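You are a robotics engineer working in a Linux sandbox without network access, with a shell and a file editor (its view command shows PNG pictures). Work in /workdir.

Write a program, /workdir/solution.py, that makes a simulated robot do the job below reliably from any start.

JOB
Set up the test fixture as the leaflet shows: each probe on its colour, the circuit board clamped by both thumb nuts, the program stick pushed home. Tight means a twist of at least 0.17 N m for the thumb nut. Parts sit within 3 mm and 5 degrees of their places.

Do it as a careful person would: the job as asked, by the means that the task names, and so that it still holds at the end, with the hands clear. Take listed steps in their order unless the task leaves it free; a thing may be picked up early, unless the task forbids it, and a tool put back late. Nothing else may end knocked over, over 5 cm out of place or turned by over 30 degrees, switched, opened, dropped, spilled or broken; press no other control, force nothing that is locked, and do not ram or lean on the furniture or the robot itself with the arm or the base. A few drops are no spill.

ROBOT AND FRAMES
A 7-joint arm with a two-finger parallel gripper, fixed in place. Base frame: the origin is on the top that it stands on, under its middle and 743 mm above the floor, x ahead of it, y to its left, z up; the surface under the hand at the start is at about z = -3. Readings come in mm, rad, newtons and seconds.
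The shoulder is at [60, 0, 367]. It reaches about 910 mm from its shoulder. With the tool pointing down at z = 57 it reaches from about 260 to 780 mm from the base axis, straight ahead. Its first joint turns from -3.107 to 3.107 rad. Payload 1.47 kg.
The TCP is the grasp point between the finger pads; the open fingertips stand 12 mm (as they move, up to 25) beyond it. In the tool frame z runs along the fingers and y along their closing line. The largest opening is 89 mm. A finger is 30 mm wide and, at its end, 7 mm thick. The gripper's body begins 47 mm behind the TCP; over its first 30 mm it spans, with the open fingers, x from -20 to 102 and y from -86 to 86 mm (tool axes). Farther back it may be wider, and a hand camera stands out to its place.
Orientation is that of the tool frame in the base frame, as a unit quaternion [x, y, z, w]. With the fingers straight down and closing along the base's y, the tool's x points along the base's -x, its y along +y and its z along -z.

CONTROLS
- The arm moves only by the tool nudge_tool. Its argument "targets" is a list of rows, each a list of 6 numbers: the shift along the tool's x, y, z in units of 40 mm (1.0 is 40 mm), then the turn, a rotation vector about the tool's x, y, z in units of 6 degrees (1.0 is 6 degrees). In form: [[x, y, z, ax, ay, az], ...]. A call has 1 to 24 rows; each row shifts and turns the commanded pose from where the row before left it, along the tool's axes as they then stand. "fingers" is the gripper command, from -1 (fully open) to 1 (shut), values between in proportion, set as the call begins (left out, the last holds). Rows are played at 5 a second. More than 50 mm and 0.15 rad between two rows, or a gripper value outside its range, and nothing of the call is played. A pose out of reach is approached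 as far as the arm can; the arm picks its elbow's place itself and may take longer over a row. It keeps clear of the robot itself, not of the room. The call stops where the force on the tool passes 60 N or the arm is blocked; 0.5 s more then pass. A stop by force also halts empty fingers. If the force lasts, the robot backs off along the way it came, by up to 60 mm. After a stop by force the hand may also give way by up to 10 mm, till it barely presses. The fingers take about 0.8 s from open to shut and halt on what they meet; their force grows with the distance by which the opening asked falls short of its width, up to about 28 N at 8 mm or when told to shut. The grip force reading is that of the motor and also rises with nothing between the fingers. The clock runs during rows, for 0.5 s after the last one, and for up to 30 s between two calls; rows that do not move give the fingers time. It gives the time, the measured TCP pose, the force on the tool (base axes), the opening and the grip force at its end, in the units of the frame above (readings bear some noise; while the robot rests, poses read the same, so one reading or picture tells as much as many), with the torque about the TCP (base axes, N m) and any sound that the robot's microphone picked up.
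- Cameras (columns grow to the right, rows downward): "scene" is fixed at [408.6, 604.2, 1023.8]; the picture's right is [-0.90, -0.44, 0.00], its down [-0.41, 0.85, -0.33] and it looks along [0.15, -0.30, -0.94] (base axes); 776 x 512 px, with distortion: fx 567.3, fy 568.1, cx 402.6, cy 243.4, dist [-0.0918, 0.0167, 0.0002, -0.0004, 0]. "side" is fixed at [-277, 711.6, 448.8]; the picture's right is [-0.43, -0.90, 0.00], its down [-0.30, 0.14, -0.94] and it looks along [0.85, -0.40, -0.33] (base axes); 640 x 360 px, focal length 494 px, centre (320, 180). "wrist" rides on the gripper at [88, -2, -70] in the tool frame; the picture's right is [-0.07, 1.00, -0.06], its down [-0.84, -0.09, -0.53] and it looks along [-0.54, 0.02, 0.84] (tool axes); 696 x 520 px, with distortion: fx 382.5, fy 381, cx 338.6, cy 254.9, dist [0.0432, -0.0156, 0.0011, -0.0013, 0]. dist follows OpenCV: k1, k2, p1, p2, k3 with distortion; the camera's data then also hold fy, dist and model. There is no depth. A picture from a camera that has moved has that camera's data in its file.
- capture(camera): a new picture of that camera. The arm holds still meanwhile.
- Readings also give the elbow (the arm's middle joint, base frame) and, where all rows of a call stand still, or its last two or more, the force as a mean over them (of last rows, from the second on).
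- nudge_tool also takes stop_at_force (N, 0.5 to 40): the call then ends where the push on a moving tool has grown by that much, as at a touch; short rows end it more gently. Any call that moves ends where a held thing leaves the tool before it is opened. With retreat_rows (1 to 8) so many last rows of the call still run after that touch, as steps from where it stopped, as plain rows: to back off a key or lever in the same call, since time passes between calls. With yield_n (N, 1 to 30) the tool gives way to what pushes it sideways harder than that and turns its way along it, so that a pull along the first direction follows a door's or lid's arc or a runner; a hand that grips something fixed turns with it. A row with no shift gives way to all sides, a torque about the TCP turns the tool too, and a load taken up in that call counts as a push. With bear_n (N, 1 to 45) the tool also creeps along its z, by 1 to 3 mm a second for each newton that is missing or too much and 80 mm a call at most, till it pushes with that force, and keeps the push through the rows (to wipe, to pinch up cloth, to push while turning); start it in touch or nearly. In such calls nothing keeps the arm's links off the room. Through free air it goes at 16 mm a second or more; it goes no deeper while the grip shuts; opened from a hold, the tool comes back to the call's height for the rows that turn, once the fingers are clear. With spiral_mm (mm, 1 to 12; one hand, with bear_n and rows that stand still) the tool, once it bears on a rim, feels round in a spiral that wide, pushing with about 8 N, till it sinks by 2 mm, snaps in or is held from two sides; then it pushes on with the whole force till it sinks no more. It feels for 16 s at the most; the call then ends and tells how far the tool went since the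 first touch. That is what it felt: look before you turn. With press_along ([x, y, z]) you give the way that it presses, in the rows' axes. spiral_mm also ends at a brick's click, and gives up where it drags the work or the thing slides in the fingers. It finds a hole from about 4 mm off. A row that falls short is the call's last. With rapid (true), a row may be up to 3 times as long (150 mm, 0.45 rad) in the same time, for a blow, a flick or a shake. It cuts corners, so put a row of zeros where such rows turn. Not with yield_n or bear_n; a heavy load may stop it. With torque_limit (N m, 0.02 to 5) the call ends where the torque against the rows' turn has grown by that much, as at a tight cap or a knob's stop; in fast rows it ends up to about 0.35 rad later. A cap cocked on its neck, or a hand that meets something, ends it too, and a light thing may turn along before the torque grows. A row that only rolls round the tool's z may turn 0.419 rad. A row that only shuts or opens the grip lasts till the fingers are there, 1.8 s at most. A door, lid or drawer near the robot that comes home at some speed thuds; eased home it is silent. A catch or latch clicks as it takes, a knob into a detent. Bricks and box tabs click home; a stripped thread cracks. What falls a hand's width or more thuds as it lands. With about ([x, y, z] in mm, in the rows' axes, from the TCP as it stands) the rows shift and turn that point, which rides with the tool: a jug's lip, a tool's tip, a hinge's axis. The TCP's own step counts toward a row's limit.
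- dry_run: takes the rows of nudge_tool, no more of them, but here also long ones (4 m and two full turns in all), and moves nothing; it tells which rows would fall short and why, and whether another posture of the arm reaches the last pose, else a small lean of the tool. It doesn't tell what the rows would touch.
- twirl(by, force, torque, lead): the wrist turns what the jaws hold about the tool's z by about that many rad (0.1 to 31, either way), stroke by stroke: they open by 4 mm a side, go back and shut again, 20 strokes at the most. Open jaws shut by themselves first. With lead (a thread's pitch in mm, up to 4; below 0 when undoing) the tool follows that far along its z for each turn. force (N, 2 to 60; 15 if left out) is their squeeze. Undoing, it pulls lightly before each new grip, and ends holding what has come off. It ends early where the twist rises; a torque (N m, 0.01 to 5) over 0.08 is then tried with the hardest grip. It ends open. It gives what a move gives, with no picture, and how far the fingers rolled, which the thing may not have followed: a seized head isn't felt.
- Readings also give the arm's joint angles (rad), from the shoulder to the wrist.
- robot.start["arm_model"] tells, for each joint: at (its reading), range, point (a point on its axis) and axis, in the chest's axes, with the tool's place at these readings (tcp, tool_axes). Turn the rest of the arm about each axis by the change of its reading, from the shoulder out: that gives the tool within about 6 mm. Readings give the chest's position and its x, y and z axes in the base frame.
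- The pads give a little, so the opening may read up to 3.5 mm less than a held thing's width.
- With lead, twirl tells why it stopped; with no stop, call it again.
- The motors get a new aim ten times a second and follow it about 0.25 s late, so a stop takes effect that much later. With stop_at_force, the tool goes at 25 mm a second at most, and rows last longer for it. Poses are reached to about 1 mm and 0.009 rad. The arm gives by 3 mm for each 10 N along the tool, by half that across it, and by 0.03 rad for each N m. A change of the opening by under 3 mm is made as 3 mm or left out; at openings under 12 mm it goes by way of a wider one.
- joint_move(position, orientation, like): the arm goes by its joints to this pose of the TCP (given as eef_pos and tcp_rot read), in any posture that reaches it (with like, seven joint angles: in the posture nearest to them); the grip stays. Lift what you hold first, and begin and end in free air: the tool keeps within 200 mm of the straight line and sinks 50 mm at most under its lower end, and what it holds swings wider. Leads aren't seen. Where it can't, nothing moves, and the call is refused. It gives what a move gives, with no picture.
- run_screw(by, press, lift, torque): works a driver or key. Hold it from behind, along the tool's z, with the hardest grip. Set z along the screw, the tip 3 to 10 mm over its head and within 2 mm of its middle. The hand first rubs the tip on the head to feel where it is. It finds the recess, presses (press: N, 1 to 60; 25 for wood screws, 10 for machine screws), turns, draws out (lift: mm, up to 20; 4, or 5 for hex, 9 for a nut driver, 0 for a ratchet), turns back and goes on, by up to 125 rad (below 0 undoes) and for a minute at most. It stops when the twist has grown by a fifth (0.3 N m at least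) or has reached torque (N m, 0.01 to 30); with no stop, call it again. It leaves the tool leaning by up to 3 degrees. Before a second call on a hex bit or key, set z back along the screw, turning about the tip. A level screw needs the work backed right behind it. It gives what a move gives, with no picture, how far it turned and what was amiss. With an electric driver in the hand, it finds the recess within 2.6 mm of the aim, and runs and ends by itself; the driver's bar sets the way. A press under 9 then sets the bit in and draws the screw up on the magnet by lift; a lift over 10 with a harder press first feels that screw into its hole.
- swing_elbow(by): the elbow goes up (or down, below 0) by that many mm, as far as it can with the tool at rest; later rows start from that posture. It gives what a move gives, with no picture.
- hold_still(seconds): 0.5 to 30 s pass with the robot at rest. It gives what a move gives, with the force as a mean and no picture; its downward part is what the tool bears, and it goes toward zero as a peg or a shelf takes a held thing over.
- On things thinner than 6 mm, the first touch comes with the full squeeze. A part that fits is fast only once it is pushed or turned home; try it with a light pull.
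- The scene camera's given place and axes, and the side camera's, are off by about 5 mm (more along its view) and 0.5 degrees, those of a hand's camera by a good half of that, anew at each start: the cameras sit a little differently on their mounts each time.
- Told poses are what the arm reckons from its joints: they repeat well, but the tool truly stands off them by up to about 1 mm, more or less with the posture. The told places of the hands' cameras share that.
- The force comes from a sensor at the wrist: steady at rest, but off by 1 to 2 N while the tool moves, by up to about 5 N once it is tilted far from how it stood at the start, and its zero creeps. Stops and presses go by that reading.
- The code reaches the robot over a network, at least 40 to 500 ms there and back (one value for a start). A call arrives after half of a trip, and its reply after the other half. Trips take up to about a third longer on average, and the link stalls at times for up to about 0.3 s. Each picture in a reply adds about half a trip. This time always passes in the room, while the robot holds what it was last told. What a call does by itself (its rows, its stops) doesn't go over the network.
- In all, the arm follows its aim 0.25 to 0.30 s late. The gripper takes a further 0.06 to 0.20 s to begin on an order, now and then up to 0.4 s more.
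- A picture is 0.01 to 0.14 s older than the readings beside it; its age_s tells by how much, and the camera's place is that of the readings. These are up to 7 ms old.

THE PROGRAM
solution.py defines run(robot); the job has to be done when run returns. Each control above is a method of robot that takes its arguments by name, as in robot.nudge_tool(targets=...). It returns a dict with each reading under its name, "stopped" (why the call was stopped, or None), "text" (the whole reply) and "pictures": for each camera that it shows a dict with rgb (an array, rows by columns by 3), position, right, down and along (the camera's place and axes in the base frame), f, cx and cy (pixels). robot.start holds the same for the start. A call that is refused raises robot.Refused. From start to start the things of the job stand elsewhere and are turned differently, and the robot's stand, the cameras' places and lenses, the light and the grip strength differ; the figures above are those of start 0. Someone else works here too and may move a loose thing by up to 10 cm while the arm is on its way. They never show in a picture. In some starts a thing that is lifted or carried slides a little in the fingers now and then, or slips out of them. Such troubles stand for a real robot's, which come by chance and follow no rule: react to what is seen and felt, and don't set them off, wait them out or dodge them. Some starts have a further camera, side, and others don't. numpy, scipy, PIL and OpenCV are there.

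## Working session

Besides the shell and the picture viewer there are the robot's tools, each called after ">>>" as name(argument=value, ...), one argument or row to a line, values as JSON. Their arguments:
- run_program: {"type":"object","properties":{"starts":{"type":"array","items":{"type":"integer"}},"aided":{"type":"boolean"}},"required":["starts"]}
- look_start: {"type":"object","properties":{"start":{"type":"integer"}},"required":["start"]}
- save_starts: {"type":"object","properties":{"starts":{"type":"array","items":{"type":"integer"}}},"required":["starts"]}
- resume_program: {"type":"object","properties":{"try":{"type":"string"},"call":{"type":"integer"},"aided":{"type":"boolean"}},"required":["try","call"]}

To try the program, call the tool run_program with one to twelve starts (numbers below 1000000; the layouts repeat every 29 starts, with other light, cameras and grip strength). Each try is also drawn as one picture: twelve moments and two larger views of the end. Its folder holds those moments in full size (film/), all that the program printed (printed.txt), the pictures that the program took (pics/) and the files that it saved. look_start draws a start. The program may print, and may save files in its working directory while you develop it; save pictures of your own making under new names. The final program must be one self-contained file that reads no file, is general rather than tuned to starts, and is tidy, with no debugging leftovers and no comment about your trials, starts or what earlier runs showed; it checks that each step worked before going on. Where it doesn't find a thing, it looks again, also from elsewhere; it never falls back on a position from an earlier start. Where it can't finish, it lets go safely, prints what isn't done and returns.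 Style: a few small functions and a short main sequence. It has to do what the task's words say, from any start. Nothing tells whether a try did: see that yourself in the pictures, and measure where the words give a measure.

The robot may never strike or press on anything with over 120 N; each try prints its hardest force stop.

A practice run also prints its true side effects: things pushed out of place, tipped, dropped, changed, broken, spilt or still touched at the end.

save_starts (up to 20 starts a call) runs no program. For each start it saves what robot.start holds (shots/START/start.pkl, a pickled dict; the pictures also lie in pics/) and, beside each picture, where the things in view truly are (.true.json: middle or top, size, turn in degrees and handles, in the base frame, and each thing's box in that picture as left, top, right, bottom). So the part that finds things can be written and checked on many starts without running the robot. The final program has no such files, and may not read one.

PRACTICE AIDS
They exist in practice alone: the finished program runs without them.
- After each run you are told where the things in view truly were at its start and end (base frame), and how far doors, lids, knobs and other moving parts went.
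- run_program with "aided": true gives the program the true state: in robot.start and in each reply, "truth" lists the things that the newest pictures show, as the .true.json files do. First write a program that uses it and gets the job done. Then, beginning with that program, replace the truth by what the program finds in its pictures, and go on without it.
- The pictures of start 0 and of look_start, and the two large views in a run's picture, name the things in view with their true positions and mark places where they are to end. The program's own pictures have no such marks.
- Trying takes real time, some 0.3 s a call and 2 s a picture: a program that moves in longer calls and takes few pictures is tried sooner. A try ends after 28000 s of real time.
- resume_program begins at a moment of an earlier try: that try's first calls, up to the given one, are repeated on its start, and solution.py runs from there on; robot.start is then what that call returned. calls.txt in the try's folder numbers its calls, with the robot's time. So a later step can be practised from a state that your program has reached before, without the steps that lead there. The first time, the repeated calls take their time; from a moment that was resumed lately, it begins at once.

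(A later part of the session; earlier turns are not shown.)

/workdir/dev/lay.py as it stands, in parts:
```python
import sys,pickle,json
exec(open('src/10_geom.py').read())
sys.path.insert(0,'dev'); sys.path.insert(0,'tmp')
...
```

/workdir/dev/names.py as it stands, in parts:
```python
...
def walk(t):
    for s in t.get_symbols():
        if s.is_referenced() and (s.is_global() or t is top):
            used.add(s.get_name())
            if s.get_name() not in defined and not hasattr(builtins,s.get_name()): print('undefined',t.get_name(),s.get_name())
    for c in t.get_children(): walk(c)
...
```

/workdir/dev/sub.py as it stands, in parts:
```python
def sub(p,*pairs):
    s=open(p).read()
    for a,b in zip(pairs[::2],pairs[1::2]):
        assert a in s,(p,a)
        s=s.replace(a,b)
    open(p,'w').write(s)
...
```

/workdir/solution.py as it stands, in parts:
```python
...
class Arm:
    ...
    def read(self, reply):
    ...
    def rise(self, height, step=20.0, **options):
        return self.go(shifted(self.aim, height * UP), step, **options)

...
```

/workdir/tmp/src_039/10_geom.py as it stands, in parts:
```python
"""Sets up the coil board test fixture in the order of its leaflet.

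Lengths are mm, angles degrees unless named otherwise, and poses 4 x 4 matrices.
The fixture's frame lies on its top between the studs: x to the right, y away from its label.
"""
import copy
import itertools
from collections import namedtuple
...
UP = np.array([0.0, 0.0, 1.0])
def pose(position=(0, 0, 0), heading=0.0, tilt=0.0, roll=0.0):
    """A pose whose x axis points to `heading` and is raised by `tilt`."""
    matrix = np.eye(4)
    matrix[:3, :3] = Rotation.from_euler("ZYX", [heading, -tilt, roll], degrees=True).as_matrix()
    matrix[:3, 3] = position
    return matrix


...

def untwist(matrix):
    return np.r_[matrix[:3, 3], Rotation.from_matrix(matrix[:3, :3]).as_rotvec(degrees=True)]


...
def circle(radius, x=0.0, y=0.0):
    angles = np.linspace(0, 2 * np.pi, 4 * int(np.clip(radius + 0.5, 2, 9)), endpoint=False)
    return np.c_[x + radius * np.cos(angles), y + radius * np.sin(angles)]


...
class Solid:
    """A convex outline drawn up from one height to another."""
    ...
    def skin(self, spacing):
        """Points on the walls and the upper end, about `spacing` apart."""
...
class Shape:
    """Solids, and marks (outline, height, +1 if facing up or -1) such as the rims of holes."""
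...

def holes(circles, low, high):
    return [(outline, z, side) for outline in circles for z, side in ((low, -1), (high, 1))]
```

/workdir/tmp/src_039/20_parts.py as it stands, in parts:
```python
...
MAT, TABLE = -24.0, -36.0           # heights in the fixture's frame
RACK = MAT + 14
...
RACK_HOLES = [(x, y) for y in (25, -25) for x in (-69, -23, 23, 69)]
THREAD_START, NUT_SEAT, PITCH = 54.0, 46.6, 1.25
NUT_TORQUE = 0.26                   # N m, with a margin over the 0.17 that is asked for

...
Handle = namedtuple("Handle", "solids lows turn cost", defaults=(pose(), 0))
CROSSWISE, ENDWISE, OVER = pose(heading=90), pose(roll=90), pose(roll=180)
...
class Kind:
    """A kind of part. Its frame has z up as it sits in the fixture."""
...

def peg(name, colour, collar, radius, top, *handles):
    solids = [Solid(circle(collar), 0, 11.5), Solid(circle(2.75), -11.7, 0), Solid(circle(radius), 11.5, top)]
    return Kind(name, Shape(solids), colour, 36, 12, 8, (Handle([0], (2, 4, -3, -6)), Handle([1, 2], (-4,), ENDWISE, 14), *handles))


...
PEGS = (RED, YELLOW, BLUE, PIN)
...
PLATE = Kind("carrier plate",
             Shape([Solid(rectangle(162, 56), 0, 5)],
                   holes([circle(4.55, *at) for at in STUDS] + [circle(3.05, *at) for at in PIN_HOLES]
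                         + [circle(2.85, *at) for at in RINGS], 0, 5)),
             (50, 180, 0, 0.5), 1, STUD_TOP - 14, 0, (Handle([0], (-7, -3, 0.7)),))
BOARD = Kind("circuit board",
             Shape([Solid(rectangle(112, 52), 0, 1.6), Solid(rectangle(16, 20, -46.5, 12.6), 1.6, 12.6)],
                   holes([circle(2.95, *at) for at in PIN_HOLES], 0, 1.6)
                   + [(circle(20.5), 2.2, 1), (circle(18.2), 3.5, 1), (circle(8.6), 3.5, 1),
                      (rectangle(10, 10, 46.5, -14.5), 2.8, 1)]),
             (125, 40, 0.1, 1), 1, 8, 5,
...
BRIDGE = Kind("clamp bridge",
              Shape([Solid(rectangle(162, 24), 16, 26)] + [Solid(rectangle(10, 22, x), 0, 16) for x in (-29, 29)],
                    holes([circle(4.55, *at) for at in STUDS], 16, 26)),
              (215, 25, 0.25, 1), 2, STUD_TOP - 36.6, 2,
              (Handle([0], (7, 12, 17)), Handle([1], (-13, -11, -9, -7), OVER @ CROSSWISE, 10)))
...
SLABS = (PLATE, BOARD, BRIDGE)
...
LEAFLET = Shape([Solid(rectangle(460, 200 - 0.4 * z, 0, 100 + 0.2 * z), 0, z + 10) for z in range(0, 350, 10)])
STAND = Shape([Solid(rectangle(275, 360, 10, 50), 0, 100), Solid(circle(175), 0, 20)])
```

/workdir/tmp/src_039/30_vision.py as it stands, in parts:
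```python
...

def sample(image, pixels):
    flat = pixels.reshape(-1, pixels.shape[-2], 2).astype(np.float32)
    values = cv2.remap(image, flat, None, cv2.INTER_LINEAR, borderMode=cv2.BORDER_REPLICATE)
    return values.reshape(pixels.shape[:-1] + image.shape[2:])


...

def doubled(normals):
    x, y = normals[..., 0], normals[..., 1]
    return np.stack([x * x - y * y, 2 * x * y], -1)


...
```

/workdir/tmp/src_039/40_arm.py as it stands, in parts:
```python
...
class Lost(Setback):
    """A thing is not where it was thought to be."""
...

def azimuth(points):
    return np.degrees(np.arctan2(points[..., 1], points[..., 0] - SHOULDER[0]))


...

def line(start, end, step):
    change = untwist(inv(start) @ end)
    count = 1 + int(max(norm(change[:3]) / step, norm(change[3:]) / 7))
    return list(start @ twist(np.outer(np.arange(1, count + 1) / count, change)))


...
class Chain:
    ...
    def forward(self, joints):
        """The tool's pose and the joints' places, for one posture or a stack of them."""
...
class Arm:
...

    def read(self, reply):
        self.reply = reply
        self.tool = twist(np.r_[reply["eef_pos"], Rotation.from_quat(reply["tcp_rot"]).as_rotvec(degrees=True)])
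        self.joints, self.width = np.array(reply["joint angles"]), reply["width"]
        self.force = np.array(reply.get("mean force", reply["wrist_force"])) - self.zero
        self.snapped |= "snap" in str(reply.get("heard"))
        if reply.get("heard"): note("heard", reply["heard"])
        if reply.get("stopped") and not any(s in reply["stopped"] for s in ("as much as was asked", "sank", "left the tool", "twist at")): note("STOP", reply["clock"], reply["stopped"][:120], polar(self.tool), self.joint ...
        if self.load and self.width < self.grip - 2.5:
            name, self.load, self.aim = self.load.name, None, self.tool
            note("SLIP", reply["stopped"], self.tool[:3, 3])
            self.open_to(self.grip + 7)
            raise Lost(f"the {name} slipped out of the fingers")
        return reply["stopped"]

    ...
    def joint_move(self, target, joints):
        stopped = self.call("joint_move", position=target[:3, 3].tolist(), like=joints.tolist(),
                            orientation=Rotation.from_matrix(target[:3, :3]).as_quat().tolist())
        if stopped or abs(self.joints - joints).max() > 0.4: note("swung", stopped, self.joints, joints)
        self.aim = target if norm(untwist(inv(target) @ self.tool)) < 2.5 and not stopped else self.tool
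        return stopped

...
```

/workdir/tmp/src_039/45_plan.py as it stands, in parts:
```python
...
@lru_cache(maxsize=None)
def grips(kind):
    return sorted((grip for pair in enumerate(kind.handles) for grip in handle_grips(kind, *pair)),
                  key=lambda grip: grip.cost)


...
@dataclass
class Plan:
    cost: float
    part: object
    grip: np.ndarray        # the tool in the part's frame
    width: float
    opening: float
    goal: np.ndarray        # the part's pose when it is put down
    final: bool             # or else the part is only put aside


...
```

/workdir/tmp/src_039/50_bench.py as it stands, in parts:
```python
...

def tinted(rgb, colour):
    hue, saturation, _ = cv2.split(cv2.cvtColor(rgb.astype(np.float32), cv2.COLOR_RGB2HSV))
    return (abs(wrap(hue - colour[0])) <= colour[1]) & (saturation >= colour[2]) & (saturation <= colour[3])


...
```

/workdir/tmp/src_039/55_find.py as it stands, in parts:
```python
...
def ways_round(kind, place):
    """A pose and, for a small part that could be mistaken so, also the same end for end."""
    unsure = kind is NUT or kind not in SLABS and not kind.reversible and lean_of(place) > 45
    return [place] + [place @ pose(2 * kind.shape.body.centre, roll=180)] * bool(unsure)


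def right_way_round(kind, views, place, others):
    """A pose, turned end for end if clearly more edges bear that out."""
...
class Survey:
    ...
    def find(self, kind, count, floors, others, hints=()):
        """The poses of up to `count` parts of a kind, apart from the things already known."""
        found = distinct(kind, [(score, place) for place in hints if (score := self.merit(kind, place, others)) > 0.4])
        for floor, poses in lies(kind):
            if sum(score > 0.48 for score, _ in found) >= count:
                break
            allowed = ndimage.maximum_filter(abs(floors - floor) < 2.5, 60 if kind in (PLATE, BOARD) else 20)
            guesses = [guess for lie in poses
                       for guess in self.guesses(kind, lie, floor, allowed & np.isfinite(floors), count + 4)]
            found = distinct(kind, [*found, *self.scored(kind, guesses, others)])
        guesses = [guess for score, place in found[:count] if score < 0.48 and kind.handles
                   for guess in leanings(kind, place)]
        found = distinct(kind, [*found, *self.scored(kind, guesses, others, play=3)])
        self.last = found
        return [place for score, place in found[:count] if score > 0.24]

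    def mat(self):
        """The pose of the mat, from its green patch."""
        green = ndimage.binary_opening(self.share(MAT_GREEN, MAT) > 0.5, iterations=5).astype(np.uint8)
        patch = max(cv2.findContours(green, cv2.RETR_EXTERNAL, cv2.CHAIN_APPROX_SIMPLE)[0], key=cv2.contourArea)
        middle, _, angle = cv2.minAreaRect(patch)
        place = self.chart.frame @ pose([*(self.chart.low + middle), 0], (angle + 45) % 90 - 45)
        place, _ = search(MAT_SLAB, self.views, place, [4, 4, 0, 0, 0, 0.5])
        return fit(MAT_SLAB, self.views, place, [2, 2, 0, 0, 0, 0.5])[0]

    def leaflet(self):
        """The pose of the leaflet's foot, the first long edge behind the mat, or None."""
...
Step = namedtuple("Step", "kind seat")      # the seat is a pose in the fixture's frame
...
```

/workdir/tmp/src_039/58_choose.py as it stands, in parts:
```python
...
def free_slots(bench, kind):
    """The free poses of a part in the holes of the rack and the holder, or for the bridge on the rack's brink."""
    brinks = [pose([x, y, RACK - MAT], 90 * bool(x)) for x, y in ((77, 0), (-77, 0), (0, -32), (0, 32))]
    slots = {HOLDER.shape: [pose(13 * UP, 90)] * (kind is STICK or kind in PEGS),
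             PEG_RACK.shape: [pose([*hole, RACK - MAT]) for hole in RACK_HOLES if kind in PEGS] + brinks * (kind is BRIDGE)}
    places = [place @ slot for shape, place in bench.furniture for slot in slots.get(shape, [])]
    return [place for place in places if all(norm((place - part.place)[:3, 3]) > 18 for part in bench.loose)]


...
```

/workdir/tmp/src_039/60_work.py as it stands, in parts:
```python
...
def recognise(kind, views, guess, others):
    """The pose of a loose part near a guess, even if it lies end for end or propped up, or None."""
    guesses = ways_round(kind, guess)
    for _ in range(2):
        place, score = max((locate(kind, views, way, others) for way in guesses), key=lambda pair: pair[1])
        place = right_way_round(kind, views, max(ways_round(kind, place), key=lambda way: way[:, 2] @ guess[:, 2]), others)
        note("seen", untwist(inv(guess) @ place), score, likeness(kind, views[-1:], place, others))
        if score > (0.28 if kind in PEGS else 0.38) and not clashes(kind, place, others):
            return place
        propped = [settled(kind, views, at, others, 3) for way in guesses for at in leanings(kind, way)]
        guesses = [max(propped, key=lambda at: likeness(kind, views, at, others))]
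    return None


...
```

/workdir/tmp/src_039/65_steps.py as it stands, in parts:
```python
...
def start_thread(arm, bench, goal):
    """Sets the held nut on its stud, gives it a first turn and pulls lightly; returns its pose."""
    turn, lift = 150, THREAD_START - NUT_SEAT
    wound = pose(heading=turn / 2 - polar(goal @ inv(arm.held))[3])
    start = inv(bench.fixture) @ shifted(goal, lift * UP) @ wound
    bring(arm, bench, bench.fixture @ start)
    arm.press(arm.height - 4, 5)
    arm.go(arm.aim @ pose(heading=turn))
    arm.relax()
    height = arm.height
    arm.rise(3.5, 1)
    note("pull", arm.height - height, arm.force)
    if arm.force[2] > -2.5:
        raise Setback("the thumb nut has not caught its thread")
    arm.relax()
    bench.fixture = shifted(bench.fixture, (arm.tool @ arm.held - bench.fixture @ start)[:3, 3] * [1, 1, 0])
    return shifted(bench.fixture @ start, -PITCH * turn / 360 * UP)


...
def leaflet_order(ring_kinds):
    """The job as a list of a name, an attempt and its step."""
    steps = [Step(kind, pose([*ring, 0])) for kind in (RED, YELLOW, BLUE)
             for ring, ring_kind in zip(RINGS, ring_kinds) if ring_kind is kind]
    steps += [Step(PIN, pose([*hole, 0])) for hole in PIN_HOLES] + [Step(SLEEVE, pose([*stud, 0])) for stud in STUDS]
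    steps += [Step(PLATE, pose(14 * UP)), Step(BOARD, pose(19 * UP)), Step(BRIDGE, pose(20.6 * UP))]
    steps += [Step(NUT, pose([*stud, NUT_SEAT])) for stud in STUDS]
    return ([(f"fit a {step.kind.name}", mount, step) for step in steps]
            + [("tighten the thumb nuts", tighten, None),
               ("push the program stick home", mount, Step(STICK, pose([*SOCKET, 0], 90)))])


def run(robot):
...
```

```bash
cd /workdir && cat > dev/final.py <<'E'
import ast,glob,re,subprocess
src=''.join(open(f).read() for f in sorted(glob.glob('/workdir/src/[1-6]*.py')))
tree=ast.parse(src); drop=set()
def is_note(n): return isinstance(n,ast.Expr) and isinstance(n.value,ast.Call) and getattr(n.value.func,'id','')=='note'
for n in ast.walk(tree):
    if is_note(n) or isinstance(n,ast.If) and len(n.body)==1 and is_note(n.body[0]) and not n.orelse:
        drop|=set(range(n.lineno,n.end_lineno+1))
L=[l for i,l in enumerate(src.split('\n'),1) if i not in drop and not l.rstrip().endswith('# dev')]
out='\n'.join(L).rstrip('\n')+'\n'
open('/workdir/solution.py','w').write(out)
subprocess.run('python -m py_compile solution.py && python dev/names.py',shell=True,cwd='/workdir')
print(out.count('\n'),'lines; long:',[(i,len(l)) for i,l in enumerate(out.split('\n'),1) if len(l)>120])
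t=ast.parse(out)
print('no doc:',[n.name for n in ast.walk(t) if isinstance(n,(ast.FunctionDef,ast.ClassDef)) and not ast.get_docstring(n) and n.name!='__init__'])
print('longest:',sorted([(n.end_lineno-n.lineno+1,n.name) for n in ast.walk(t) if isinstance(n,ast.FunctionDef)])[-6:])
for f in ast.walk(t):
    if isinstance(f,ast.FunctionDef):
        st={n.id for n in ast.walk(f) if isinstance(n,ast.Name) and isinstance(n.ctx,ast.Store)}|{a.arg for a in f.args.args}
        ld={n.id for n in ast.walk(f) if isinstance(n,ast.Name) and isinstance(n.ctx,ast.Load)}
        if st-ld-{'_','self'}: print('unused local',f.name,st-ld-{'_','self'})
print(re.findall(r'note|truth|open\(|pickle',out))
E
python - <<'E'
exec(open('/workdir/dev/sub.py').read())
sub('/workdir/src/55_find.py','        self.last = found\n','        self.last = found  # dev\n')
sub('/workdir/src/65_steps.py','    height = arm.height\n    arm.rise(3.5, 1)\n','    height = arm.height  # dev\n    arm.rise(3.5, 1)\n')
E
python dev/final.py; awk 'length>120{print FILENAME": "$0}' src/*.py | grep -v 'note('; python -m pyflakes solution.py; python -m pycodestyle --max-line-length=120 solution.py | head
```

```text
unused ['run']
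unused methods []
1852 lines; long: [(216, 132), (737, 122), (750, 123), (1394, 124), (1517, 123)]
no doc: ['untwist', 'shifted', 'unit', 'wrap', 'heading_of', 'circle', 'rectangle', 'holes', 'peg', 'sample', 'doubled', 'azimuth', 'line', 'tip_corners', 'grips', 'Plan', 'tinted', 'Part', 'is_upright', 'let_go', 'run', 'width', 'turns', 'smooth', 'field', 'project', 'misfit', 'cells', 'index', 'read', 'height', 'rows', 'go', 'rise', 'open_to', 'joint_move', 'layer', 'place_in', 'misfit', 'evidence', 'edges', 'parts', 'terrain', 'distance', 'misfit', 'rank']
longest: [(19, 'update'), (21, 'take'), (22, 'plans'), (23, 'calibrate'), (24, 'handle_grips'), (24, 'refine')]
[]
src/20_parts.py:     return Kind(name, Shape(solids), colour, 36, 12, 8, (Handle([0], (2, 4, -3, -6)), Handle([1, 2], (-4,), ENDWISE, 14), *handles))
src/40_arm.py:         return any(self.joint_move(*leg) for leg in [(self.chain.forward(at)[0], at) for at in legs] + [(target, joints)])
src/45_plan.py:     return np.vstack(fingers + [solid.skin(7 if solid.high > -60 else 9 if solid.low > -200 else 16) for solid in housing])
src/58_choose.py:              PEG_RACK.shape: [pose([*hole, RACK - MAT]) for hole in RACK_HOLES if kind in PEGS] + brinks * (kind is BRIDGE)}
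src/60_work.py:         place = right_way_round(kind, views, max(ways_round(kind, place), key=lambda way: way[:, 2] @ guess[:, 2]), others)
python3.13: No module named pyflakes
python3.13: No module named pycodestyle
```

```bash
cd /workdir && python - <<'E'
exec(open('/workdir/dev/sub.py').read())
sub('src/10_geom.py','''"""Sets up the coil board test fixture in the order of its leaflet.

''','''"""Sets up the coil board test fixture in the order of its leaflet.

The wrist camera finds the fixture and the parts by laying their outlines on the edges in its pictures. Each part
is then looked at from close by, taken with a grip that keeps the hand clear of its neighbours, lowered by feel and
inspected in its place. After a setback the bench is surveyed again and the step is repeated.

''','''def untwist(matrix):
''','''def untwist(matrix):
    """A pose's shift and rotation vector."""
''','''def holes(circles, low, high):
''','''def holes(circles, low, high):
    """The marks for both ends of holes that run from one height to another."""
''')
sub('src/20_parts.py','''def peg(name, colour, collar, radius, top, *handles):
''','''def peg(name, colour, collar, radius, top, *more_handles):
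    """A kind of part with a collar, a shank below it and a tip of the given radius above it."""
''','''    return Kind(name, Shape(solids), colour, 36, 12, 8, (Handle([0], (2, 4, -3, -6)), Handle([1, 2], (-4,), ENDWISE, 14), *handles))
''','''    handles = (Handle([0], (2, 4, -3, -6)), Handle([1, 2], (-4,), ENDWISE, 14), *more_handles)
    return Kind(name, Shape(solids), colour, 36, 12, 8, handles)
''','''THREAD_START, NUT_SEAT, PITCH = 54.0, 46.6, 1.25
''','''PLATE_SEAT, BOARD_SEAT, BRIDGE_SEAT, NUT_SEAT = 14.0, 19.0, 20.6, 46.6
THREAD_START, PITCH = 54.0, 1.25
''','STUD_TOP - 14, 0,','STUD_TOP - PLATE_SEAT, 0,','STUD_TOP - 36.6, 2,','STUD_TOP - BRIDGE_SEAT - 16, 2,',
'''Solid(circle(175), 0, 20)])

''','''Solid(circle(175), 0, 20)])       # the robot's own

''')
sub('src/30_vision.py','''def sample(image, pixels):
''','''def sample(image, pixels):
    """An image's values at and between its pixels."""
''','''def doubled(normals):
''','''def doubled(normals):
    """Unit vectors at twice the angle, so that opposite normals count alike."""
''')
sub('src/40_arm.py','''        return any(self.joint_move(*leg) for leg in [(self.chain.forward(at)[0], at) for at in legs] + [(target, joints)])
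''','''        stops = [(self.chain.forward(at)[0], at) for at in legs] + [(target, joints)]
        return any(self.joint_move(*stop) for stop in stops)
''','''def azimuth(points):
''','''def azimuth(points):
    """The heading in which points lie from the shoulder."""
''','''def line(start, end, step):
''','''def line(start, end, step):
    """Poses along the straight way from one to another, at most `step` apart."""
''','''    def read(self, reply):
''','''    def read(self, reply):
        """Takes in a reply's readings and notices if the held part is gone."""
''')
sub('src/45_plan.py','''    return np.vstack(fingers + [solid.skin(7 if solid.high > -60 else 9 if solid.low > -200 else 16) for solid in housing])
''','''    body = [solid.skin(7 if solid.high > -60 else 9 if solid.low > -200 else 16) for solid in housing]
    return np.vstack(fingers + body)
''','''def grips(kind):
''','''def grips(kind):
    """All grips for a kind of part, best first."""
''','''class Plan:
''','''class Plan:
    """A way to take a part and put it down."""
''')
sub('src/50_bench.py','''def tinted(rgb, colour):
''','''def tinted(rgb, colour):
    """Which pixels have a colour, given as in Kind."""
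''')
sub('src/55_find.py','''        patch = max(cv2.find''','''        if not green.any():
            raise Lost("the mat was not found")
        patch = max(cv2.find''')
sub('src/58_choose.py','''    brinks = [pose([x, y, RACK - MAT], 90 * bool(x)) for x, y in ((77, 0), (-77, 0), (0, -32), (0, 32))]
''','''    bores = [pose([*hole, RACK - MAT]) for hole in RACK_HOLES]
    brinks = [pose([x, y, RACK - MAT], 90 * bool(x)) for x, y in ((77, 0), (-77, 0), (0, -32), (0, 32))]
''','''[pose([*hole, RACK - MAT]) for hole in RACK_HOLES if kind in PEGS] + brinks * (kind is BRIDGE)}''','''bores * (kind in PEGS) + brinks * (kind is BRIDGE)}''')
sub('src/60_work.py','''        place = right_way_round(kind, views, max(ways_round(kind, place), key=lambda way: way[:, 2] @ guess[:, 2]), others)
''','''        as_guessed = max(ways_round(kind, place), key=lambda way: way[:, 2] @ guess[:, 2])
        place = right_way_round(kind, views, as_guessed, others)
''')
sub('src/65_steps.py','''    steps += [Step(PLATE, pose(14 * UP)), Step(BOARD, pose(19 * UP)), Step(BRIDGE, pose(20.6 * UP))]
''','''    steps += [Step(kind, pose(seat * UP)) for kind, seat in zip(SLABS, (PLATE_SEAT, BOARD_SEAT, BRIDGE_SEAT))]
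''')
E
python dev/final.py; grep -n -B3 -A2 '^# -----' solution.py | grep -c . ; python - <<'E'
import re
s=open('/workdir/solution.py').read()
for m in re.finditer(r'\n+# -----.*',s): print(m.group().count('\n'),m.group().strip()[66:])
E
grep -n '#' solution.py | grep -v '# -----'
```

```text
unused ['run']
unused methods []
1875 lines; long: []
no doc: ['shifted', 'unit', 'wrap', 'heading_of', 'circle', 'rectangle', 'tip_corners', 'Part', 'is_upright', 'let_go', 'run', 'width', 'turns', 'smooth', 'field', 'project', 'misfit', 'cells', 'index', 'height', 'rows', 'go', 'rise', 'open_to', 'joint_move', 'layer', 'place_in', 'misfit', 'evidence', 'edges', 'parts', 'terrain', 'distance', 'misfit', 'rank']
longest: [(19, 'update'), (21, 'take'), (22, 'plans'), (23, 'calibrate'), (24, 'handle_grips'), (24, 'refine')]
[]
83
2  geometry
3  the kit
3  pictures
3  the arm
3  keeping clear
3  choosing a grip
3  finding the bench
3  finding the parts
3  choosing the next move
3  taking and putting
3  nuts and stick
3  the steps
175:MAT, TABLE = -24.0, -36.0           # heights in the fixture's frame
184:NUT_TORQUE = 0.26                   # N m, with a margin over the 0.17 that is asked for
193:# The solids that the jaws may close on, the heights down to which the fingers may reach there (best first),
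194:# the turn from the part's frame to one with the jaws along y, and the cost of holding it so.
204:    colour: tuple           # hue, its tolerance, least and greatest saturation
205:    symmetry: int           # how many equal turns about z leave it the same
206:    entry: float = 0        # height over its seat at which it meets its guides
207:    drop: float = 0         # height over its seat from which it may be let go
267:              + [Solid(rectangle(10, 36, x, 85), MAT, MAT + 12) for x in (205, 265)])       # in the mat's frame
269:STAND = Shape([Solid(rectangle(275, 360, 10, 50), 0, 100), Solid(circle(175), 0, 20)])       # the robot's own
328:        self.load = []      # the shape and pose of what the hand holds
517:FOLDED = 3.1        # rad of the elbow, just short of its stop
630:        self.load, self.held, self.grip = None, None, 0.0       # the held part's kind, pose and width
853:    twisted = abs(arm.joints[2]) > 0.5      # the hand then dips as the elbow comes back from the side
875:GAPS = [(16, 0), (7, 1.5)]      # how much wider than a part the jaws may open, and the cost of that
878:Grip = namedtuple("Grip", "cost tool width group")      # the tool in a part's frame; a group's grips are much alike
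902:    beside = points[abs(abs(points[:, 1]) - width / 2 - 13) < 12]      # where the part itself may be in a finger's way
925:    grip: np.ndarray        # the tool in the part's frame
928:    goal: np.ndarray        # the part's pose when it is put down
929:    final: bool             # or else the part is only put aside
1335:Step = namedtuple("Step", "kind seat")      # the seat is a pose in the fixture's frame
1346:        self.surveys, self.vacated = surveys, None      # the latter is where the held part came from
1347:        self.doubts, self.shunned = [], []      # where parts were sought in vain, and tool poses that failed
1573:    if abs(part.place[2, 2]) < 0.7 and not arm.press(arm.height - 3.5, 1.5):      # as deep a grip as the floor allows
1634:    if kind is BRIDGE:      # the fingers may be under its bar
1794:        slots = free_slots(bench, part.kind)[::-1]      # the holder first, so that the rack is not jogged
```

```bash
cd /workdir && free -m && cp solution.py tmp/final_040.py && rm -rf tmp/src_040 && cp -r src tmp/src_040
```

```text
               total        used        free      shared  buff/cache   available
Mem:            3984         372        3086          13         771        3612
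Swap:              0           0           0
```

>>> run_program(
  starts=[1025,1026,1027,1028,1029,1030,1031,1032,1033,1034],
)

```text
start 1025: the program ran to its end; ended at 1648 s after 909 calls; force stops 0; side effects: none; picture: runs/040_start1025/film.png
truly, at the start (base frame, mm): red probe middle [662.0, 191.0, 24.0], turned -113.0 degrees; yellow probe middle [708.0, 189.0, 24.0], turned -144.0 degrees; blue probe middle [797.0, 133.0, 24.0], turned 45.0 degrees; blue probe middle [754.0, 186.0, 24.0], turned -101.0 degrees; red probe middle [705.0, 139.0, 24.0], turned 175.0 degrees; yellow probe middle [751.0, 136.0, 24.0], turned -156.0 degrees; locating pin middle [800.0, 183.0, 28.0], turned -158.0 degrees; locating pin middle [659.0, 141.0, 28.0], turned 177.0 degrees; spacer sleeve middle [524.0, -77.0, 3.0], turned -177.0 degrees; spacer sleeve middle [468.0, 224.0, 14.0], turned -140.0 degrees; carrier plate middle [721.0, 0.0, 21.0], turned 178.0 degrees; circuit board middle [250.0, 20.0, 25.0], turned 177.0 degrees; clamp bridge middle [299.0, 119.0, 20.0], turned -165.0 degrees; thumb nut middle [465.0, 186.0, 14.0], turned 152.0 degrees; thumb nut middle [371.0, 226.0, 14.0], turned -166.0 degrees; program stick middle [298.0, 184.0, 13.0], turned 133.0 degrees
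truly, at the end (base frame, mm): red probe middle [485.0, 42.0, 34.0], turned -122.0 degrees; yellow probe middle [484.0, 12.0, 34.0], turned -121.0 degrees; blue probe middle [513.0, 41.0, 34.0], turned 57.0 degrees; blue probe middle [456.0, 14.0, 34.0], turned 51.0 degrees; red probe middle [512.0, 11.0, 34.0], turned 158.0 degrees; yellow probe middle [457.0, 44.0, 34.0], turned -157.0 degrees; locating pin middle [438.0, 21.0, 38.0], turned 162.0 degrees; locating pin middle [534.0, 44.0, 38.0], turned -130.0 degrees; spacer sleeve middle [417.0, 31.0, 38.0], turned -45.0 degrees; spacer sleeve middle [552.0, 24.0, 38.0], turned 120.0 degrees; carrier plate middle [485.0, 27.0, 47.0], turned 177.0 degrees; circuit board middle [485.0, 27.0, 56.0], turned 177.0 degrees; clamp bridge middle [485.0, 27.0, 64.0], turned 176.0 degrees; thumb nut middle [417.0, 31.0, 85.0], turned 74.0 degrees; thumb nut middle [553.0, 24.0, 85.0], turned -83.0 degrees; program stick middle [426.0, 84.0, 43.0], turned -3.0 degrees
Setback: the spacer sleeve lies otherwise than planned for
The fixture is set up.

start 1026: the program ran to its end; ended at 1594 s after 1006 calls; force stops 0; side effects: none; picture: runs/040_start1026/film.png
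truly, at the start (base frame, mm): red probe middle [689.0, 115.0, 24.0], turned -27.0 degrees; yellow probe middle [826.0, 147.0, 26.0], turned -156.0 degrees; blue probe middle [780.0, 145.0, 26.0], turned 106.0 degrees; blue probe middle [734.0, 143.0, 26.0], turned 37.0 degrees; red probe middle [686.0, 191.0, 26.0], turned 167.0 degrees; yellow probe middle [732.0, 193.0, 26.0], turned -106.0 degrees; locating pin middle [771.0, 221.0, 28.0], turned -31.0 degrees; locating pin middle [823.0, 197.0, 30.0], turned 178.0 degrees; spacer sleeve middle [543.0, -85.0, 4.0], turned 131.0 degrees; spacer sleeve middle [475.0, 180.0, 16.0], turned 162.0 degrees; carrier plate middle [765.0, 7.0, 23.0], turned 15.0 degrees; circuit board middle [293.0, -21.0, 27.0], turned -177.0 degrees; clamp bridge middle [290.0, 68.0, 22.0], turned 163.0 degrees; thumb nut middle [511.0, 207.0, 16.0], turned 177.0 degrees; thumb nut middle [408.0, 151.0, 16.0], turned 84.0 degrees; program stick middle [390.0, 13.0, 15.0], turned 22.0 degrees
truly, at the end (base frame, mm): red probe middle [551.0, -6.0, 36.0], turned -40.0 degrees; yellow probe middle [494.0, 22.0, 36.0], turned -167.0 degrees; blue probe middle [550.0, 24.0, 36.0], turned 119.0 degrees; blue probe middle [495.0, -8.0, 36.0], turned -36.0 degrees; red probe middle [522.0, 24.0, 36.0], turned 148.0 degrees; yellow probe middle [523.0, -7.0, 36.0], turned -77.0 degrees; locating pin middle [477.0, -2.0, 40.0], turned -62.0 degrees; locating pin middle [570.0, 29.0, 40.0], turned 127.0 degrees; spacer sleeve middle [454.0, 6.0, 40.0], turned 39.0 degrees; spacer sleeve middle [590.0, 11.0, 40.0], turned 124.0 degrees; carrier plate middle [523.0, 8.0, 49.0], turned -178.0 degrees; circuit board middle [523.0, 9.0, 58.0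], turned -178.0 degrees; clamp bridge middle [523.0, 8.0, 66.0], turned -178.0 degrees; thumb nut middle [590.0, 11.0, 87.0], turned -84.0 degrees; thumb nut middle [454.0, 6.0, 86.0], turned 26.0 degrees; program stick middle [459.0, 59.0, 45.0], turned 2.0 degrees
Setback: the thumb nut is not where it was seen
The fixture is set up.

start 1027: the program ran to its end; ended at 1403 s after 893 calls; force stops 0; side effects: none; picture: runs/040_start1027/film.png
truly, at the start (base frame, mm): red probe middle [548.0, 533.0, 25.0], turned 41.0 degrees; yellow probe middle [616.0, 528.0, 25.0], turned 136.0 degrees; blue probe middle [582.0, 565.0, 25.0], turned 40.0 degrees; blue probe middle [606.0, 489.0, 24.0], turned 143.0 degrees; red probe middle [549.0, 465.0, 25.0], turned 144.0 degrees; yellow probe middle [481.0, 470.0, 25.0], turned 90.0 degrees; locating pin middle [515.0, 434.0, 29.0], turned 116.0 degrees; locating pin middle [515.0, 502.0, 29.0], turned -67.0 degrees; spacer sleeve middle [318.0, 339.0, 14.0], turned 2.0 degrees; spacer sleeve middle [474.0, 133.0, 14.0], turned -106.0 degrees; carrier plate middle [660.0, 380.0, 22.0], turned -131.0 degrees; circuit board middle [322.0, 53.0, 26.0], turned -137.0 degrees; clamp bridge middle [256.0, 111.0, 20.0], turned 42.0 degrees; thumb nut middle [339.0, 329.0, 15.0], turned -168.0 degrees; thumb nut middle [279.0, 287.0, 15.0], turned -154.0 degrees; program stick middle [271.0, 224.0, 13.0], turned -96.0 degrees
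truly, at the end (base frame, mm): red probe middle [468.0, 241.0, 35.0], turned 22.0 degrees; yellow probe middle [447.0, 222.0, 35.0], turned -4.0 degrees; blue probe middle [488.0, 260.0, 35.0], turned 11.0 degrees; blue probe middle [468.0, 200.0, 35.0], turned -15.0 degrees; red probe middle [508.0, 238.0, 35.0], turned 125.0 degrees; yellow probe middle [489.0, 219.0, 35.0], turned 130.0 degrees; locating pin middle [499.0, 277.0, 39.0], turned -171.0 degrees; locating pin middle [450.0, 192.0, 39.0], turned -36.0 degrees; spacer sleeve middle [428.0, 184.0, 38.0], turned 43.0 degrees; carrier plate middle [478.0, 230.0, 48.0], turned -137.0 degrees; circuit board middle [478.0, 230.0, 56.0], turned -137.0 degrees; clamp bridge middle [479.0, 230.0, 65.0], turned 43.0 degrees; thumb nut middle [428.0, 184.0, 85.0], turned -25.0 degrees; thumb nut middle [527.0, 277.0, 85.0], turned -55.0 degrees; program stick middle [396.0, 226.0, 44.0], turned 44.0 degrees; fixture base middle [469.0, 240.0, 48.0], turned -137.0 degrees
The fixture is set up.

start 1028: the program ran to its end; ended at 1529 s after 829 calls; force stops 0; side effects: none; picture: runs/040_start1028/film.png
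truly, at the start (base frame, mm): red probe middle [773.0, 254.0, 29.0], turned -64.0 degrees; yellow probe middle [727.0, 254.0, 29.0], turned 157.0 degrees; blue probe middle [774.0, 204.0, 29.0], turned 88.0 degrees; blue probe middle [609.0, 267.0, 27.0], turned 33.0 degrees; red probe middle [681.0, 254.0, 29.0], turned 117.0 degrees; yellow probe middle [682.0, 204.0, 29.0], turned -105.0 degrees; locating pin middle [728.0, 204.0, 33.0], turned -127.0 degrees; locating pin middle [636.0, 204.0, 33.0], turned -160.0 degrees; spacer sleeve middle [525.0, 286.0, 18.0], turned 147.0 degrees; spacer sleeve middle [387.0, 281.0, 18.0], turned 151.0 degrees; carrier plate middle [708.0, 69.0, 26.0], turned 31.0 degrees; circuit board middle [235.0, 58.0, 30.0], turned -180.0 degrees; clamp bridge middle [265.0, 193.0, 24.0], turned 169.0 degrees; thumb nut middle [355.0, 238.0, 19.0], turned 7.0 degrees; thumb nut middle [289.0, 251.0, 19.0], turned 87.0 degrees; program stick middle [247.0, 271.0, 17.0], turned -138.0 degrees
truly, at the end (base frame, mm): red probe middle [470.0, 96.0, 39.0], turned -70.0 degrees; yellow probe middle [442.0, 95.0, 39.0], turned 135.0 degrees; blue probe middle [498.0, 95.0, 39.0], turned 89.0 degrees; blue probe middle [442.0, 65.0, 39.0], turned 49.0 degrees; red probe middle [498.0, 65.0, 39.0], turned 109.0 degrees; yellow probe middle [470.0, 66.0, 39.0], turned -85.0 degrees; locating pin middle [424.0, 71.0, 43.0], turned -166.0 degrees; locating pin middle [518.0, 100.0, 43.0], turned -91.0 degrees; spacer sleeve middle [403.0, 80.0, 42.0], turned 103.0 degrees; spacer sleeve middle [538.0, 80.0, 42.0], turned 94.0 degrees; carrier plate middle [471.0, 80.0, 52.0], turned -180.0 degrees; circuit board middle [471.0, 80.0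, 60.0], turned -180.0 degrees; clamp bridge middle [470.0, 80.0, 69.0], turned 0.0 degrees; thumb nut middle [538.0, 81.0, 89.0], turned 101.0 degrees; thumb nut middle [402.0, 81.0, 89.0], turned 122.0 degrees; program stick middle [408.0, 135.0, 49.0], turned 0.0 degrees
The fixture is set up.

start 1029: the program ran to its end; ended at 1702 s after 879 calls; force stops 0; side effects: none; picture: runs/040_start1029/film.png
truly, at the start (base frame, mm): red probe middle [753.0, 109.0, 20.0], turned -74.0 degrees; yellow probe middle [708.0, 114.0, 20.0], turned -103.0 degrees; blue probe middle [712.0, 163.0, 20.0], turned -150.0 degrees; blue probe middle [804.0, 154.0, 20.0], turned -81.0 degrees; red probe middle [799.0, 105.0, 20.0], turned 21.0 degrees; yellow probe middle [658.0, 96.0, 19.0], turned -99.0 degrees; locating pin middle [667.0, 168.0, 24.0], turned 174.0 degrees; locating pin middle [758.0, 159.0, 24.0], turned 176.0 degrees; spacer sleeve middle [362.0, 106.0, 9.0], turned -45.0 degrees; spacer sleeve middle [292.0, -44.0, 9.0], turned 23.0 degrees; carrier plate middle [721.0, -25.0, 17.0], turned 145.0 degrees; circuit board middle [248.0, 13.0, 21.0], turned 174.0 degrees; clamp bridge middle [257.0, 102.0, 15.0], turned -6.0 degrees; thumb nut middle [441.0, 214.0, 10.0], turned -153.0 degrees; thumb nut middle [393.0, 202.0, 10.0], turned 42.0 degrees; program stick middle [297.0, 155.0, 8.0], turned -70.0 degrees
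truly, at the end (base frame, mm): red probe middle [508.0, -8.0, 30.0], turned -85.0 degrees; yellow probe middle [455.0, 27.0, 30.0], turned -111.0 degrees; blue probe middle [452.0, -3.0, 30.0], turned -72.0 degrees; blue probe middle [510.0, 21.0, 30.0], turned -84.0 degrees; red probe middle [483.0, 24.0, 30.0], turned 19.0 degrees; yellow probe middle [480.0, -5.0, 30.0], turned -69.0 degrees; locating pin middle [530.0, 23.0, 34.0], turned -134.0 degrees; locating pin middle [434.0, 5.0, 34.0], turned -72.0 degrees; spacer sleeve middle [549.0, 2.0, 33.0], turned -85.0 degrees; spacer sleeve middle [414.0, 17.0, 33.0], turned -69.0 degrees; carrier plate middle [481.0, 9.0, 43.0], turned 174.0 degrees; circuit board middle [480.0, 9.0, 51.0], turned 174.0 degrees; clamp bridge middle [481.0, 9.0, 60.0], turned -6.0 degrees; thumb nut middle [549.0, 2.0, 80.0], turned -57.0 degrees; thumb nut middle [413.0, 17.0, 80.0], turned 90.0 degrees; program stick middle [425.0, 68.0, 39.0], turned -6.0 degrees
The fixture is set up.

start 1030: the program ran to its end; ended at 1425 s after 901 calls; force stops 0; side effects: none; picture: runs/040_start1030/film.png
truly, at the start (base frame, mm): red probe middle [794.0, 197.0, 25.0], turned -10.0 degrees; yellow probe middle [744.0, 151.0, 25.0], turned 129.0 degrees; blue probe middle [702.0, 204.0, 25.0], turned -111.0 degrees; blue probe middle [652.0, 158.0, 25.0], turned -38.0 degrees; red probe middle [698.0, 154.0, 25.0], turned -32.0 degrees; yellow probe middle [656.0, 208.0, 25.0], turned -90.0 degrees; locating pin middle [748.0, 201.0, 30.0], turned -76.0 degrees; locating pin middle [790.0, 147.0, 30.0], turned 117.0 degrees; spacer sleeve middle [409.0, 259.0, 15.0], turned 33.0 degrees; spacer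 sleeve middle [500.0, 252.0, 15.0], turned 50.0 degrees; carrier plate middle [709.0, 13.0, 23.0], turned -177.0 degrees; circuit board middle [228.0, 50.0, 26.0], turned -10.0 degrees; clamp bridge middle [246.0, 144.0, 21.0], turned -4.0 degrees; thumb nut middle [447.0, 203.0, 16.0], turned 119.0 degrees; thumb nut middle [356.0, 229.0, 16.0], turned 63.0 degrees; program stick middle [310.0, 222.0, 14.0], turned 14.0 degrees
truly, at the end (base frame, mm): red probe middle [477.0, 62.0, 35.0], turned -19.0 degrees; yellow probe middle [450.0, 65.0, 35.0], turned 118.0 degrees; blue probe middle [505.0, 60.0, 35.0], turned -110.0 degrees; blue probe middle [447.0, 35.0, 35.0], turned -28.0 degrees; red probe middle [503.0, 31.0, 35.0], turned -42.0 degrees; yellow probe middle [474.0, 33.0, 35.0], turned -71.0 degrees; locating pin middle [526.0, 63.0, 40.0], turned 154.0 degrees; locating pin middle [429.0, 43.0, 40.0], turned -102.0 degrees; spacer sleeve middle [544.0, 41.0, 39.0], turned -29.0 degrees; spacer sleeve middle [408.0, 54.0, 39.0], turned 8.0 degrees; carrier plate middle [476.0, 47.0, 48.0], turned 175.0 degrees; circuit board middle [476.0, 47.0, 57.0], turned 175.0 degrees; clamp bridge middle [477.0, 48.0, 65.0], turned -5.0 degrees; thumb nut middle [544.0, 42.0, 86.0], turned -158.0 degrees; thumb nut middle [408.0, 54.0, 86.0], turned 82.0 degrees; program stick middle [419.0, 106.0, 45.0], turned -5.0 degrees
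Setback: the thumb nut is not where it was seen
The fixture is set up.

start 1031: the program ran to its end; ended at 1500 s after 862 calls; force stops 0; side effects: none; picture: runs/040_start1031/film.png
truly, at the start (base frame, mm): red probe middle [691.0, 180.0, 22.0], turned -114.0 degrees; yellow probe middle [689.0, 230.0, 22.0], turned 133.0 degrees; blue probe middle [620.0, 225.0, 22.0], turned -144.0 degrees; blue probe middle [737.0, 183.0, 22.0], turned -117.0 degrees; red probe middle [780.0, 235.0, 22.0], turned -145.0 degrees; yellow probe middle [645.0, 178.0, 22.0], turned -171.0 degrees; locating pin middle [783.0, 185.0, 26.0], turned -9.0 degrees; locating pin middle [735.0, 232.0, 26.0], turned -31.0 degrees; spacer sleeve middle [495.0, 229.0, 12.0], turned -35.0 degrees; spacer sleeve middle [439.0, 249.0, 12.0], turned -75.0 degrees; carrier plate middle [724.0, 51.0, 19.0], turned -176.0 degrees; circuit board middle [251.0, 14.0, 23.0], turned -177.0 degrees; clamp bridge middle [247.0, 104.0, 18.0], turned -26.0 degrees; thumb nut middle [394.0, 188.0, 12.0], turned 171.0 degrees; thumb nut middle [345.0, 100.0, 12.0], turned 116.0 degrees; program stick middle [329.0, 163.0, 11.0], turned 68.0 degrees
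truly, at the end (base frame, mm): red probe middle [510.0, 30.0, 32.0], turned -128.0 degrees; yellow probe middle [481.0, 30.0, 32.0], turned 156.0 degrees; blue probe middle [453.0, 31.0, 32.0], turned -137.0 degrees; blue probe middle [509.0, 60.0, 32.0], turned -105.0 degrees; red probe middle [482.0, 61.0, 32.0], turned -150.0 degrees; yellow probe middle [454.0, 61.0, 32.0], turned 175.0 degrees; locating pin middle [436.0, 37.0, 36.0], turned 103.0 degrees; locating pin middle [530.0, 63.0, 36.0], turned -75.0 degrees; spacer sleeve middle [414.0, 46.0, 35.0], turned -70.0 degrees; spacer sleeve middle [549.0, 44.0, 35.0], turned -130.0 degrees; carrier plate middle [481.0, 45.0, 45.0], turned 179.0 degrees; circuit board middle [482.0, 44.0, 54.0], turned 179.0 degrees; clamp bridge middle [482.0, 45.0, 62.0], turned -1.0 degrees; thumb nut middle [414.0, 46.0, 82.0], turned -169.0 degrees; thumb nut middle [550.0, 44.0, 82.0], turned -140.0 degrees; program stick middle [420.0, 99.0, 41.0], turned 0.0 degrees
The fixture is set up.

start 1032: the program ran to its end; ended at 1592 s after 854 calls; force stops 0; side effects: none; picture: runs/040_start1032/film.png
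truly, at the start (base frame, mm): red probe middle [791.0, 240.0, 25.0], turned -100.0 degrees; yellow probe middle [745.0, 239.0, 25.0], turned -179.0 degrees; blue probe middle [655.0, 187.0, 25.0], turned 30.0 degrees; blue probe middle [701.0, 188.0, 25.0], turned -179.0 degrees; red probe middle [793.0, 190.0, 25.0], turned -176.0 degrees; yellow probe middle [747.0, 189.0, 25.0], turned -179.0 degrees; locating pin middle [654.0, 237.0, 29.0], turned -71.0 degrees; locating pin middle [699.0, 238.0, 29.0], turned 26.0 degrees; spacer sleeve middle [305.0, 84.0, 14.0], turned 42.0 degrees; spacer sleeve middle [403.0, -10.0, 14.0], turned -174.0 degrees; carrier plate middle [729.0, 55.0, 22.0], turned 163.0 degrees; circuit board middle [257.0, 33.0, 26.0], turned -179.0 degrees; clamp bridge middle [302.0, 193.0, 20.0], turned -97.0 degrees; thumb nut middle [417.0, 249.0, 15.0], turned 63.0 degrees; thumb nut middle [399.0, 208.0, 15.0], turned -72.0 degrees; program stick middle [360.0, 174.0, 13.0], turned 46.0 degrees
truly, at the end (base frame, mm): red probe middle [490.0, 75.0, 35.0], turned -107.0 degrees; yellow probe middle [463.0, 74.0, 35.0], turned 174.0 degrees; blue probe middle [464.0, 44.0, 35.0], turned 42.0 degrees; blue probe middle [518.0, 76.0, 35.0], turned -176.0 degrees; red probe middle [519.0, 46.0, 35.0], turned 176.0 degrees; yellow probe middle [492.0, 45.0, 35.0], turned -17.0 degrees; locating pin middle [538.0, 80.0, 39.0], turned -20.0 degrees; locating pin middle [445.0, 49.0, 39.0], turned 0.0 degrees; spacer sleeve middle [559.0, 62.0, 38.0], turned -56.0 degrees; spacer sleeve middle [423.0, 58.0, 38.0], turned 72.0 degrees; carrier plate middle [491.0, 60.0, 48.0], turned -178.0 degrees; circuit board middle [491.0, 59.0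, 56.0], turned -178.0 degrees; clamp bridge middle [490.0, 59.0, 65.0], turned -179.0 degrees; thumb nut middle [559.0, 62.0, 85.0], turned 93.0 degrees; thumb nut middle [423.0, 58.0, 85.0], turned -129.0 degrees; program stick middle [427.0, 110.0, 44.0], turned 2.0 degrees
The fixture is set up.

start 1033: the program ran to its end; ended at 1353 s after 830 calls; force stops 0; side effects: none; picture: runs/040_start1033/film.png
truly, at the start (base frame, mm): red probe middle [658.0, 257.0, 26.0], turned 164.0 degrees; yellow probe middle [708.0, 211.0, 26.0], turned 107.0 degrees; blue probe middle [754.0, 215.0, 26.0], turned 140.0 degrees; blue probe middle [795.0, 269.0, 26.0], turned -64.0 degrees; red probe middle [800.0, 219.0, 26.0], turned -175.0 degrees; yellow probe middle [704.0, 261.0, 26.0], turned 84.0 degrees; locating pin middle [749.0, 290.0, 28.0], turned 83.0 degrees; locating pin middle [662.0, 207.0, 30.0], turned -90.0 degrees; spacer sleeve middle [401.0, -11.0, 16.0], turned 127.0 degrees; spacer sleeve middle [536.0, 267.0, 16.0], turned 52.0 degrees; carrier plate middle [742.0, 74.0, 23.0], turned 161.0 degrees; circuit board middle [274.0, 30.0, 27.0], turned -175.0 degrees; clamp bridge middle [272.0, 122.0, 22.0], turned 0.0 degrees; thumb nut middle [384.0, 173.0, 16.0], turned -118.0 degrees; thumb nut middle [329.0, 241.0, 16.0], turned 54.0 degrees; program stick middle [304.0, 199.0, 15.0], turned 121.0 degrees
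truly, at the end (base frame, mm): red probe middle [535.0, 58.0, 36.0], turned 144.0 degrees; yellow probe middle [477.0, 83.0, 36.0], turned 89.0 degrees; blue probe middle [479.0, 53.0, 36.0], turned 142.0 degrees; blue probe middle [532.0, 88.0, 36.0], turned -32.0 degrees; red probe middle [504.0, 86.0, 36.0], turned -179.0 degrees; yellow probe middle [507.0, 56.0, 36.0], turned 107.0 degrees; locating pin middle [460.0, 58.0, 40.0], turned 69.0 degrees; locating pin middle [552.0, 94.0, 40.0], turned -34.0 degrees; spacer sleeve middle [438.0, 65.0, 40.0], turned 149.0 degrees; spacer sleeve middle [574.0, 76.0, 40.0], turned 6.0 degrees; carrier plate middle [505.0, 70.0, 49.0], turned -175.0 degrees; circuit board middle [506.0, 70.0, 58.0], turned -175.0 degrees; clamp bridge middle [505.0, 70.0, 66.0], turned 5.0 degrees; thumb nut middle [438.0, 65.0, 86.0], turned -96.0 degrees; thumb nut middle [573.0, 76.0, 87.0], turned 134.0 degrees; program stick middle [439.0, 118.0, 45.0], turned 5.0 degrees
Setback: the hand met something on its way down
The fixture is set up.

start 1034: the program ran to its end; ended at 1602 s after 915 calls; force stops 0; side effects: none; picture: runs/040_start1034/film.png
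truly, at the start (base frame, mm): red probe middle [645.0, 281.0, 27.0], turned -91.0 degrees; yellow probe middle [737.0, 287.0, 27.0], turned -176.0 degrees; blue probe middle [783.0, 291.0, 27.0], turned -94.0 degrees; blue probe middle [695.0, 234.0, 27.0], turned -22.0 degrees; red probe middle [787.0, 241.0, 27.0], turned 96.0 degrees; yellow probe middle [691.0, 284.0, 27.0], turned 39.0 degrees; locating pin middle [741.0, 238.0, 31.0], turned 122.0 degrees; locating pin middle [649.0, 231.0, 31.0], turned -178.0 degrees; spacer sleeve middle [555.0, 18.0, 17.0], turned 72.0 degrees; spacer sleeve middle [293.0, 262.0, 17.0], turned -122.0 degrees; carrier plate middle [725.0, 101.0, 24.0], turned 28.0 degrees; circuit board middle [259.0, 57.0, 28.0], turned -176.0 degrees; clamp bridge middle [253.0, 147.0, 23.0], turned 23.0 degrees; thumb nut middle [426.0, 290.0, 17.0], turned 136.0 degrees; thumb nut middle [311.0, 224.0, 17.0], turned -180.0 degrees; program stick middle [243.0, 198.0, 16.0], turned -128.0 degrees
truly, at the end (base frame, mm): red probe middle [522.0, 83.0, 37.0], turned -100.0 degrees; yellow probe middle [463.0, 108.0, 37.0], turned 43.0 degrees; blue probe middle [519.0, 113.0, 37.0], turned -73.0 degrees; blue probe middle [465.0, 78.0, 37.0], turned -80.0 degrees; red probe middle [491.0, 111.0, 37.0], turned 87.0 degrees; yellow probe middle [493.0, 80.0, 37.0], turned 59.0 degrees; locating pin middle [447.0, 83.0, 41.0], turned -97.0 degrees; locating pin middle [539.0, 118.0, 41.0], turned -125.0 degrees; spacer sleeve middle [559.0, 101.0, 41.0], turned 52.0 degrees; spacer sleeve middle [425.0, 90.0, 41.0], turned -89.0 degrees; carrier plate middle [493.0, 96.0, 50.0], turned -176.0 degrees; circuit board middle [492.0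, 95.0, 59.0], turned -176.0 degrees; clamp bridge middle [493.0, 95.0, 67.0], turned 4.0 degrees; thumb nut middle [424.0, 91.0, 87.0], turned 82.0 degrees; thumb nut middle [560.0, 101.0, 88.0], turned -93.0 degrees; program stick middle [426.0, 144.0, 46.0], turned 5.0 degrees
The fixture is set up.
```

```bash
cd /workdir; grep -n twirl runs/040_start1027/calls.txt | cut -c1-260; tail -5 runs/040_start1027/calls.txt | cut -c1-200; grep -ci snap runs/040_start*/calls.txt; ls runs/040_start1027/pics | sed -n '100,104p'; cat runs/040_start1027/pics/$(ls runs/040_start1027/pics | grep json | sed -n 60p)
```

```text
674:674 904.1 s twirl
684:684 971.9 s twirl
755:755 1123.3 s twirl
766:766 1192.6 s twirl
788:788 1230.8 s twirl
796:796 1254.9 s twirl
806:806 1277.0 s twirl
889 1398.0 s capture
890 1399.1 s joint_move
891 1400.3 s hold_still
892 1400.4 s capture
893 1403.1 s nudge_tool
runs/040_start1025/calls.txt:0
runs/040_start1026/calls.txt:0
runs/040_start1027/calls.txt:0
runs/040_start1028/calls.txt:0
runs/040_start1029/calls.txt:0
runs/040_start1030/calls.txt:0
runs/040_start1031/calls.txt:0
runs/040_start1032/calls.txt:0
runs/040_start1033/calls.txt:0
runs/040_start1034/calls.txt:0
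302_wrist.png
305_wrist.json
305_wrist.png
321_wrist.json
321_wrist.png
{"position": [545.6, 456.8, 159.9], "right": [0.5933, -0.8049, 0.0144], "down": [-0.6861, -0.4962, 0.532], "along": [-0.421, -0.3256, -0.8466], "f": 383.3, "cx": 340.9, "cy": 260.8, "fy": 384.2, "dist": [0.0315, -0.0157, 0.0014, -0.0011, 0], "model": "radial", "age_s": 0.104}
```

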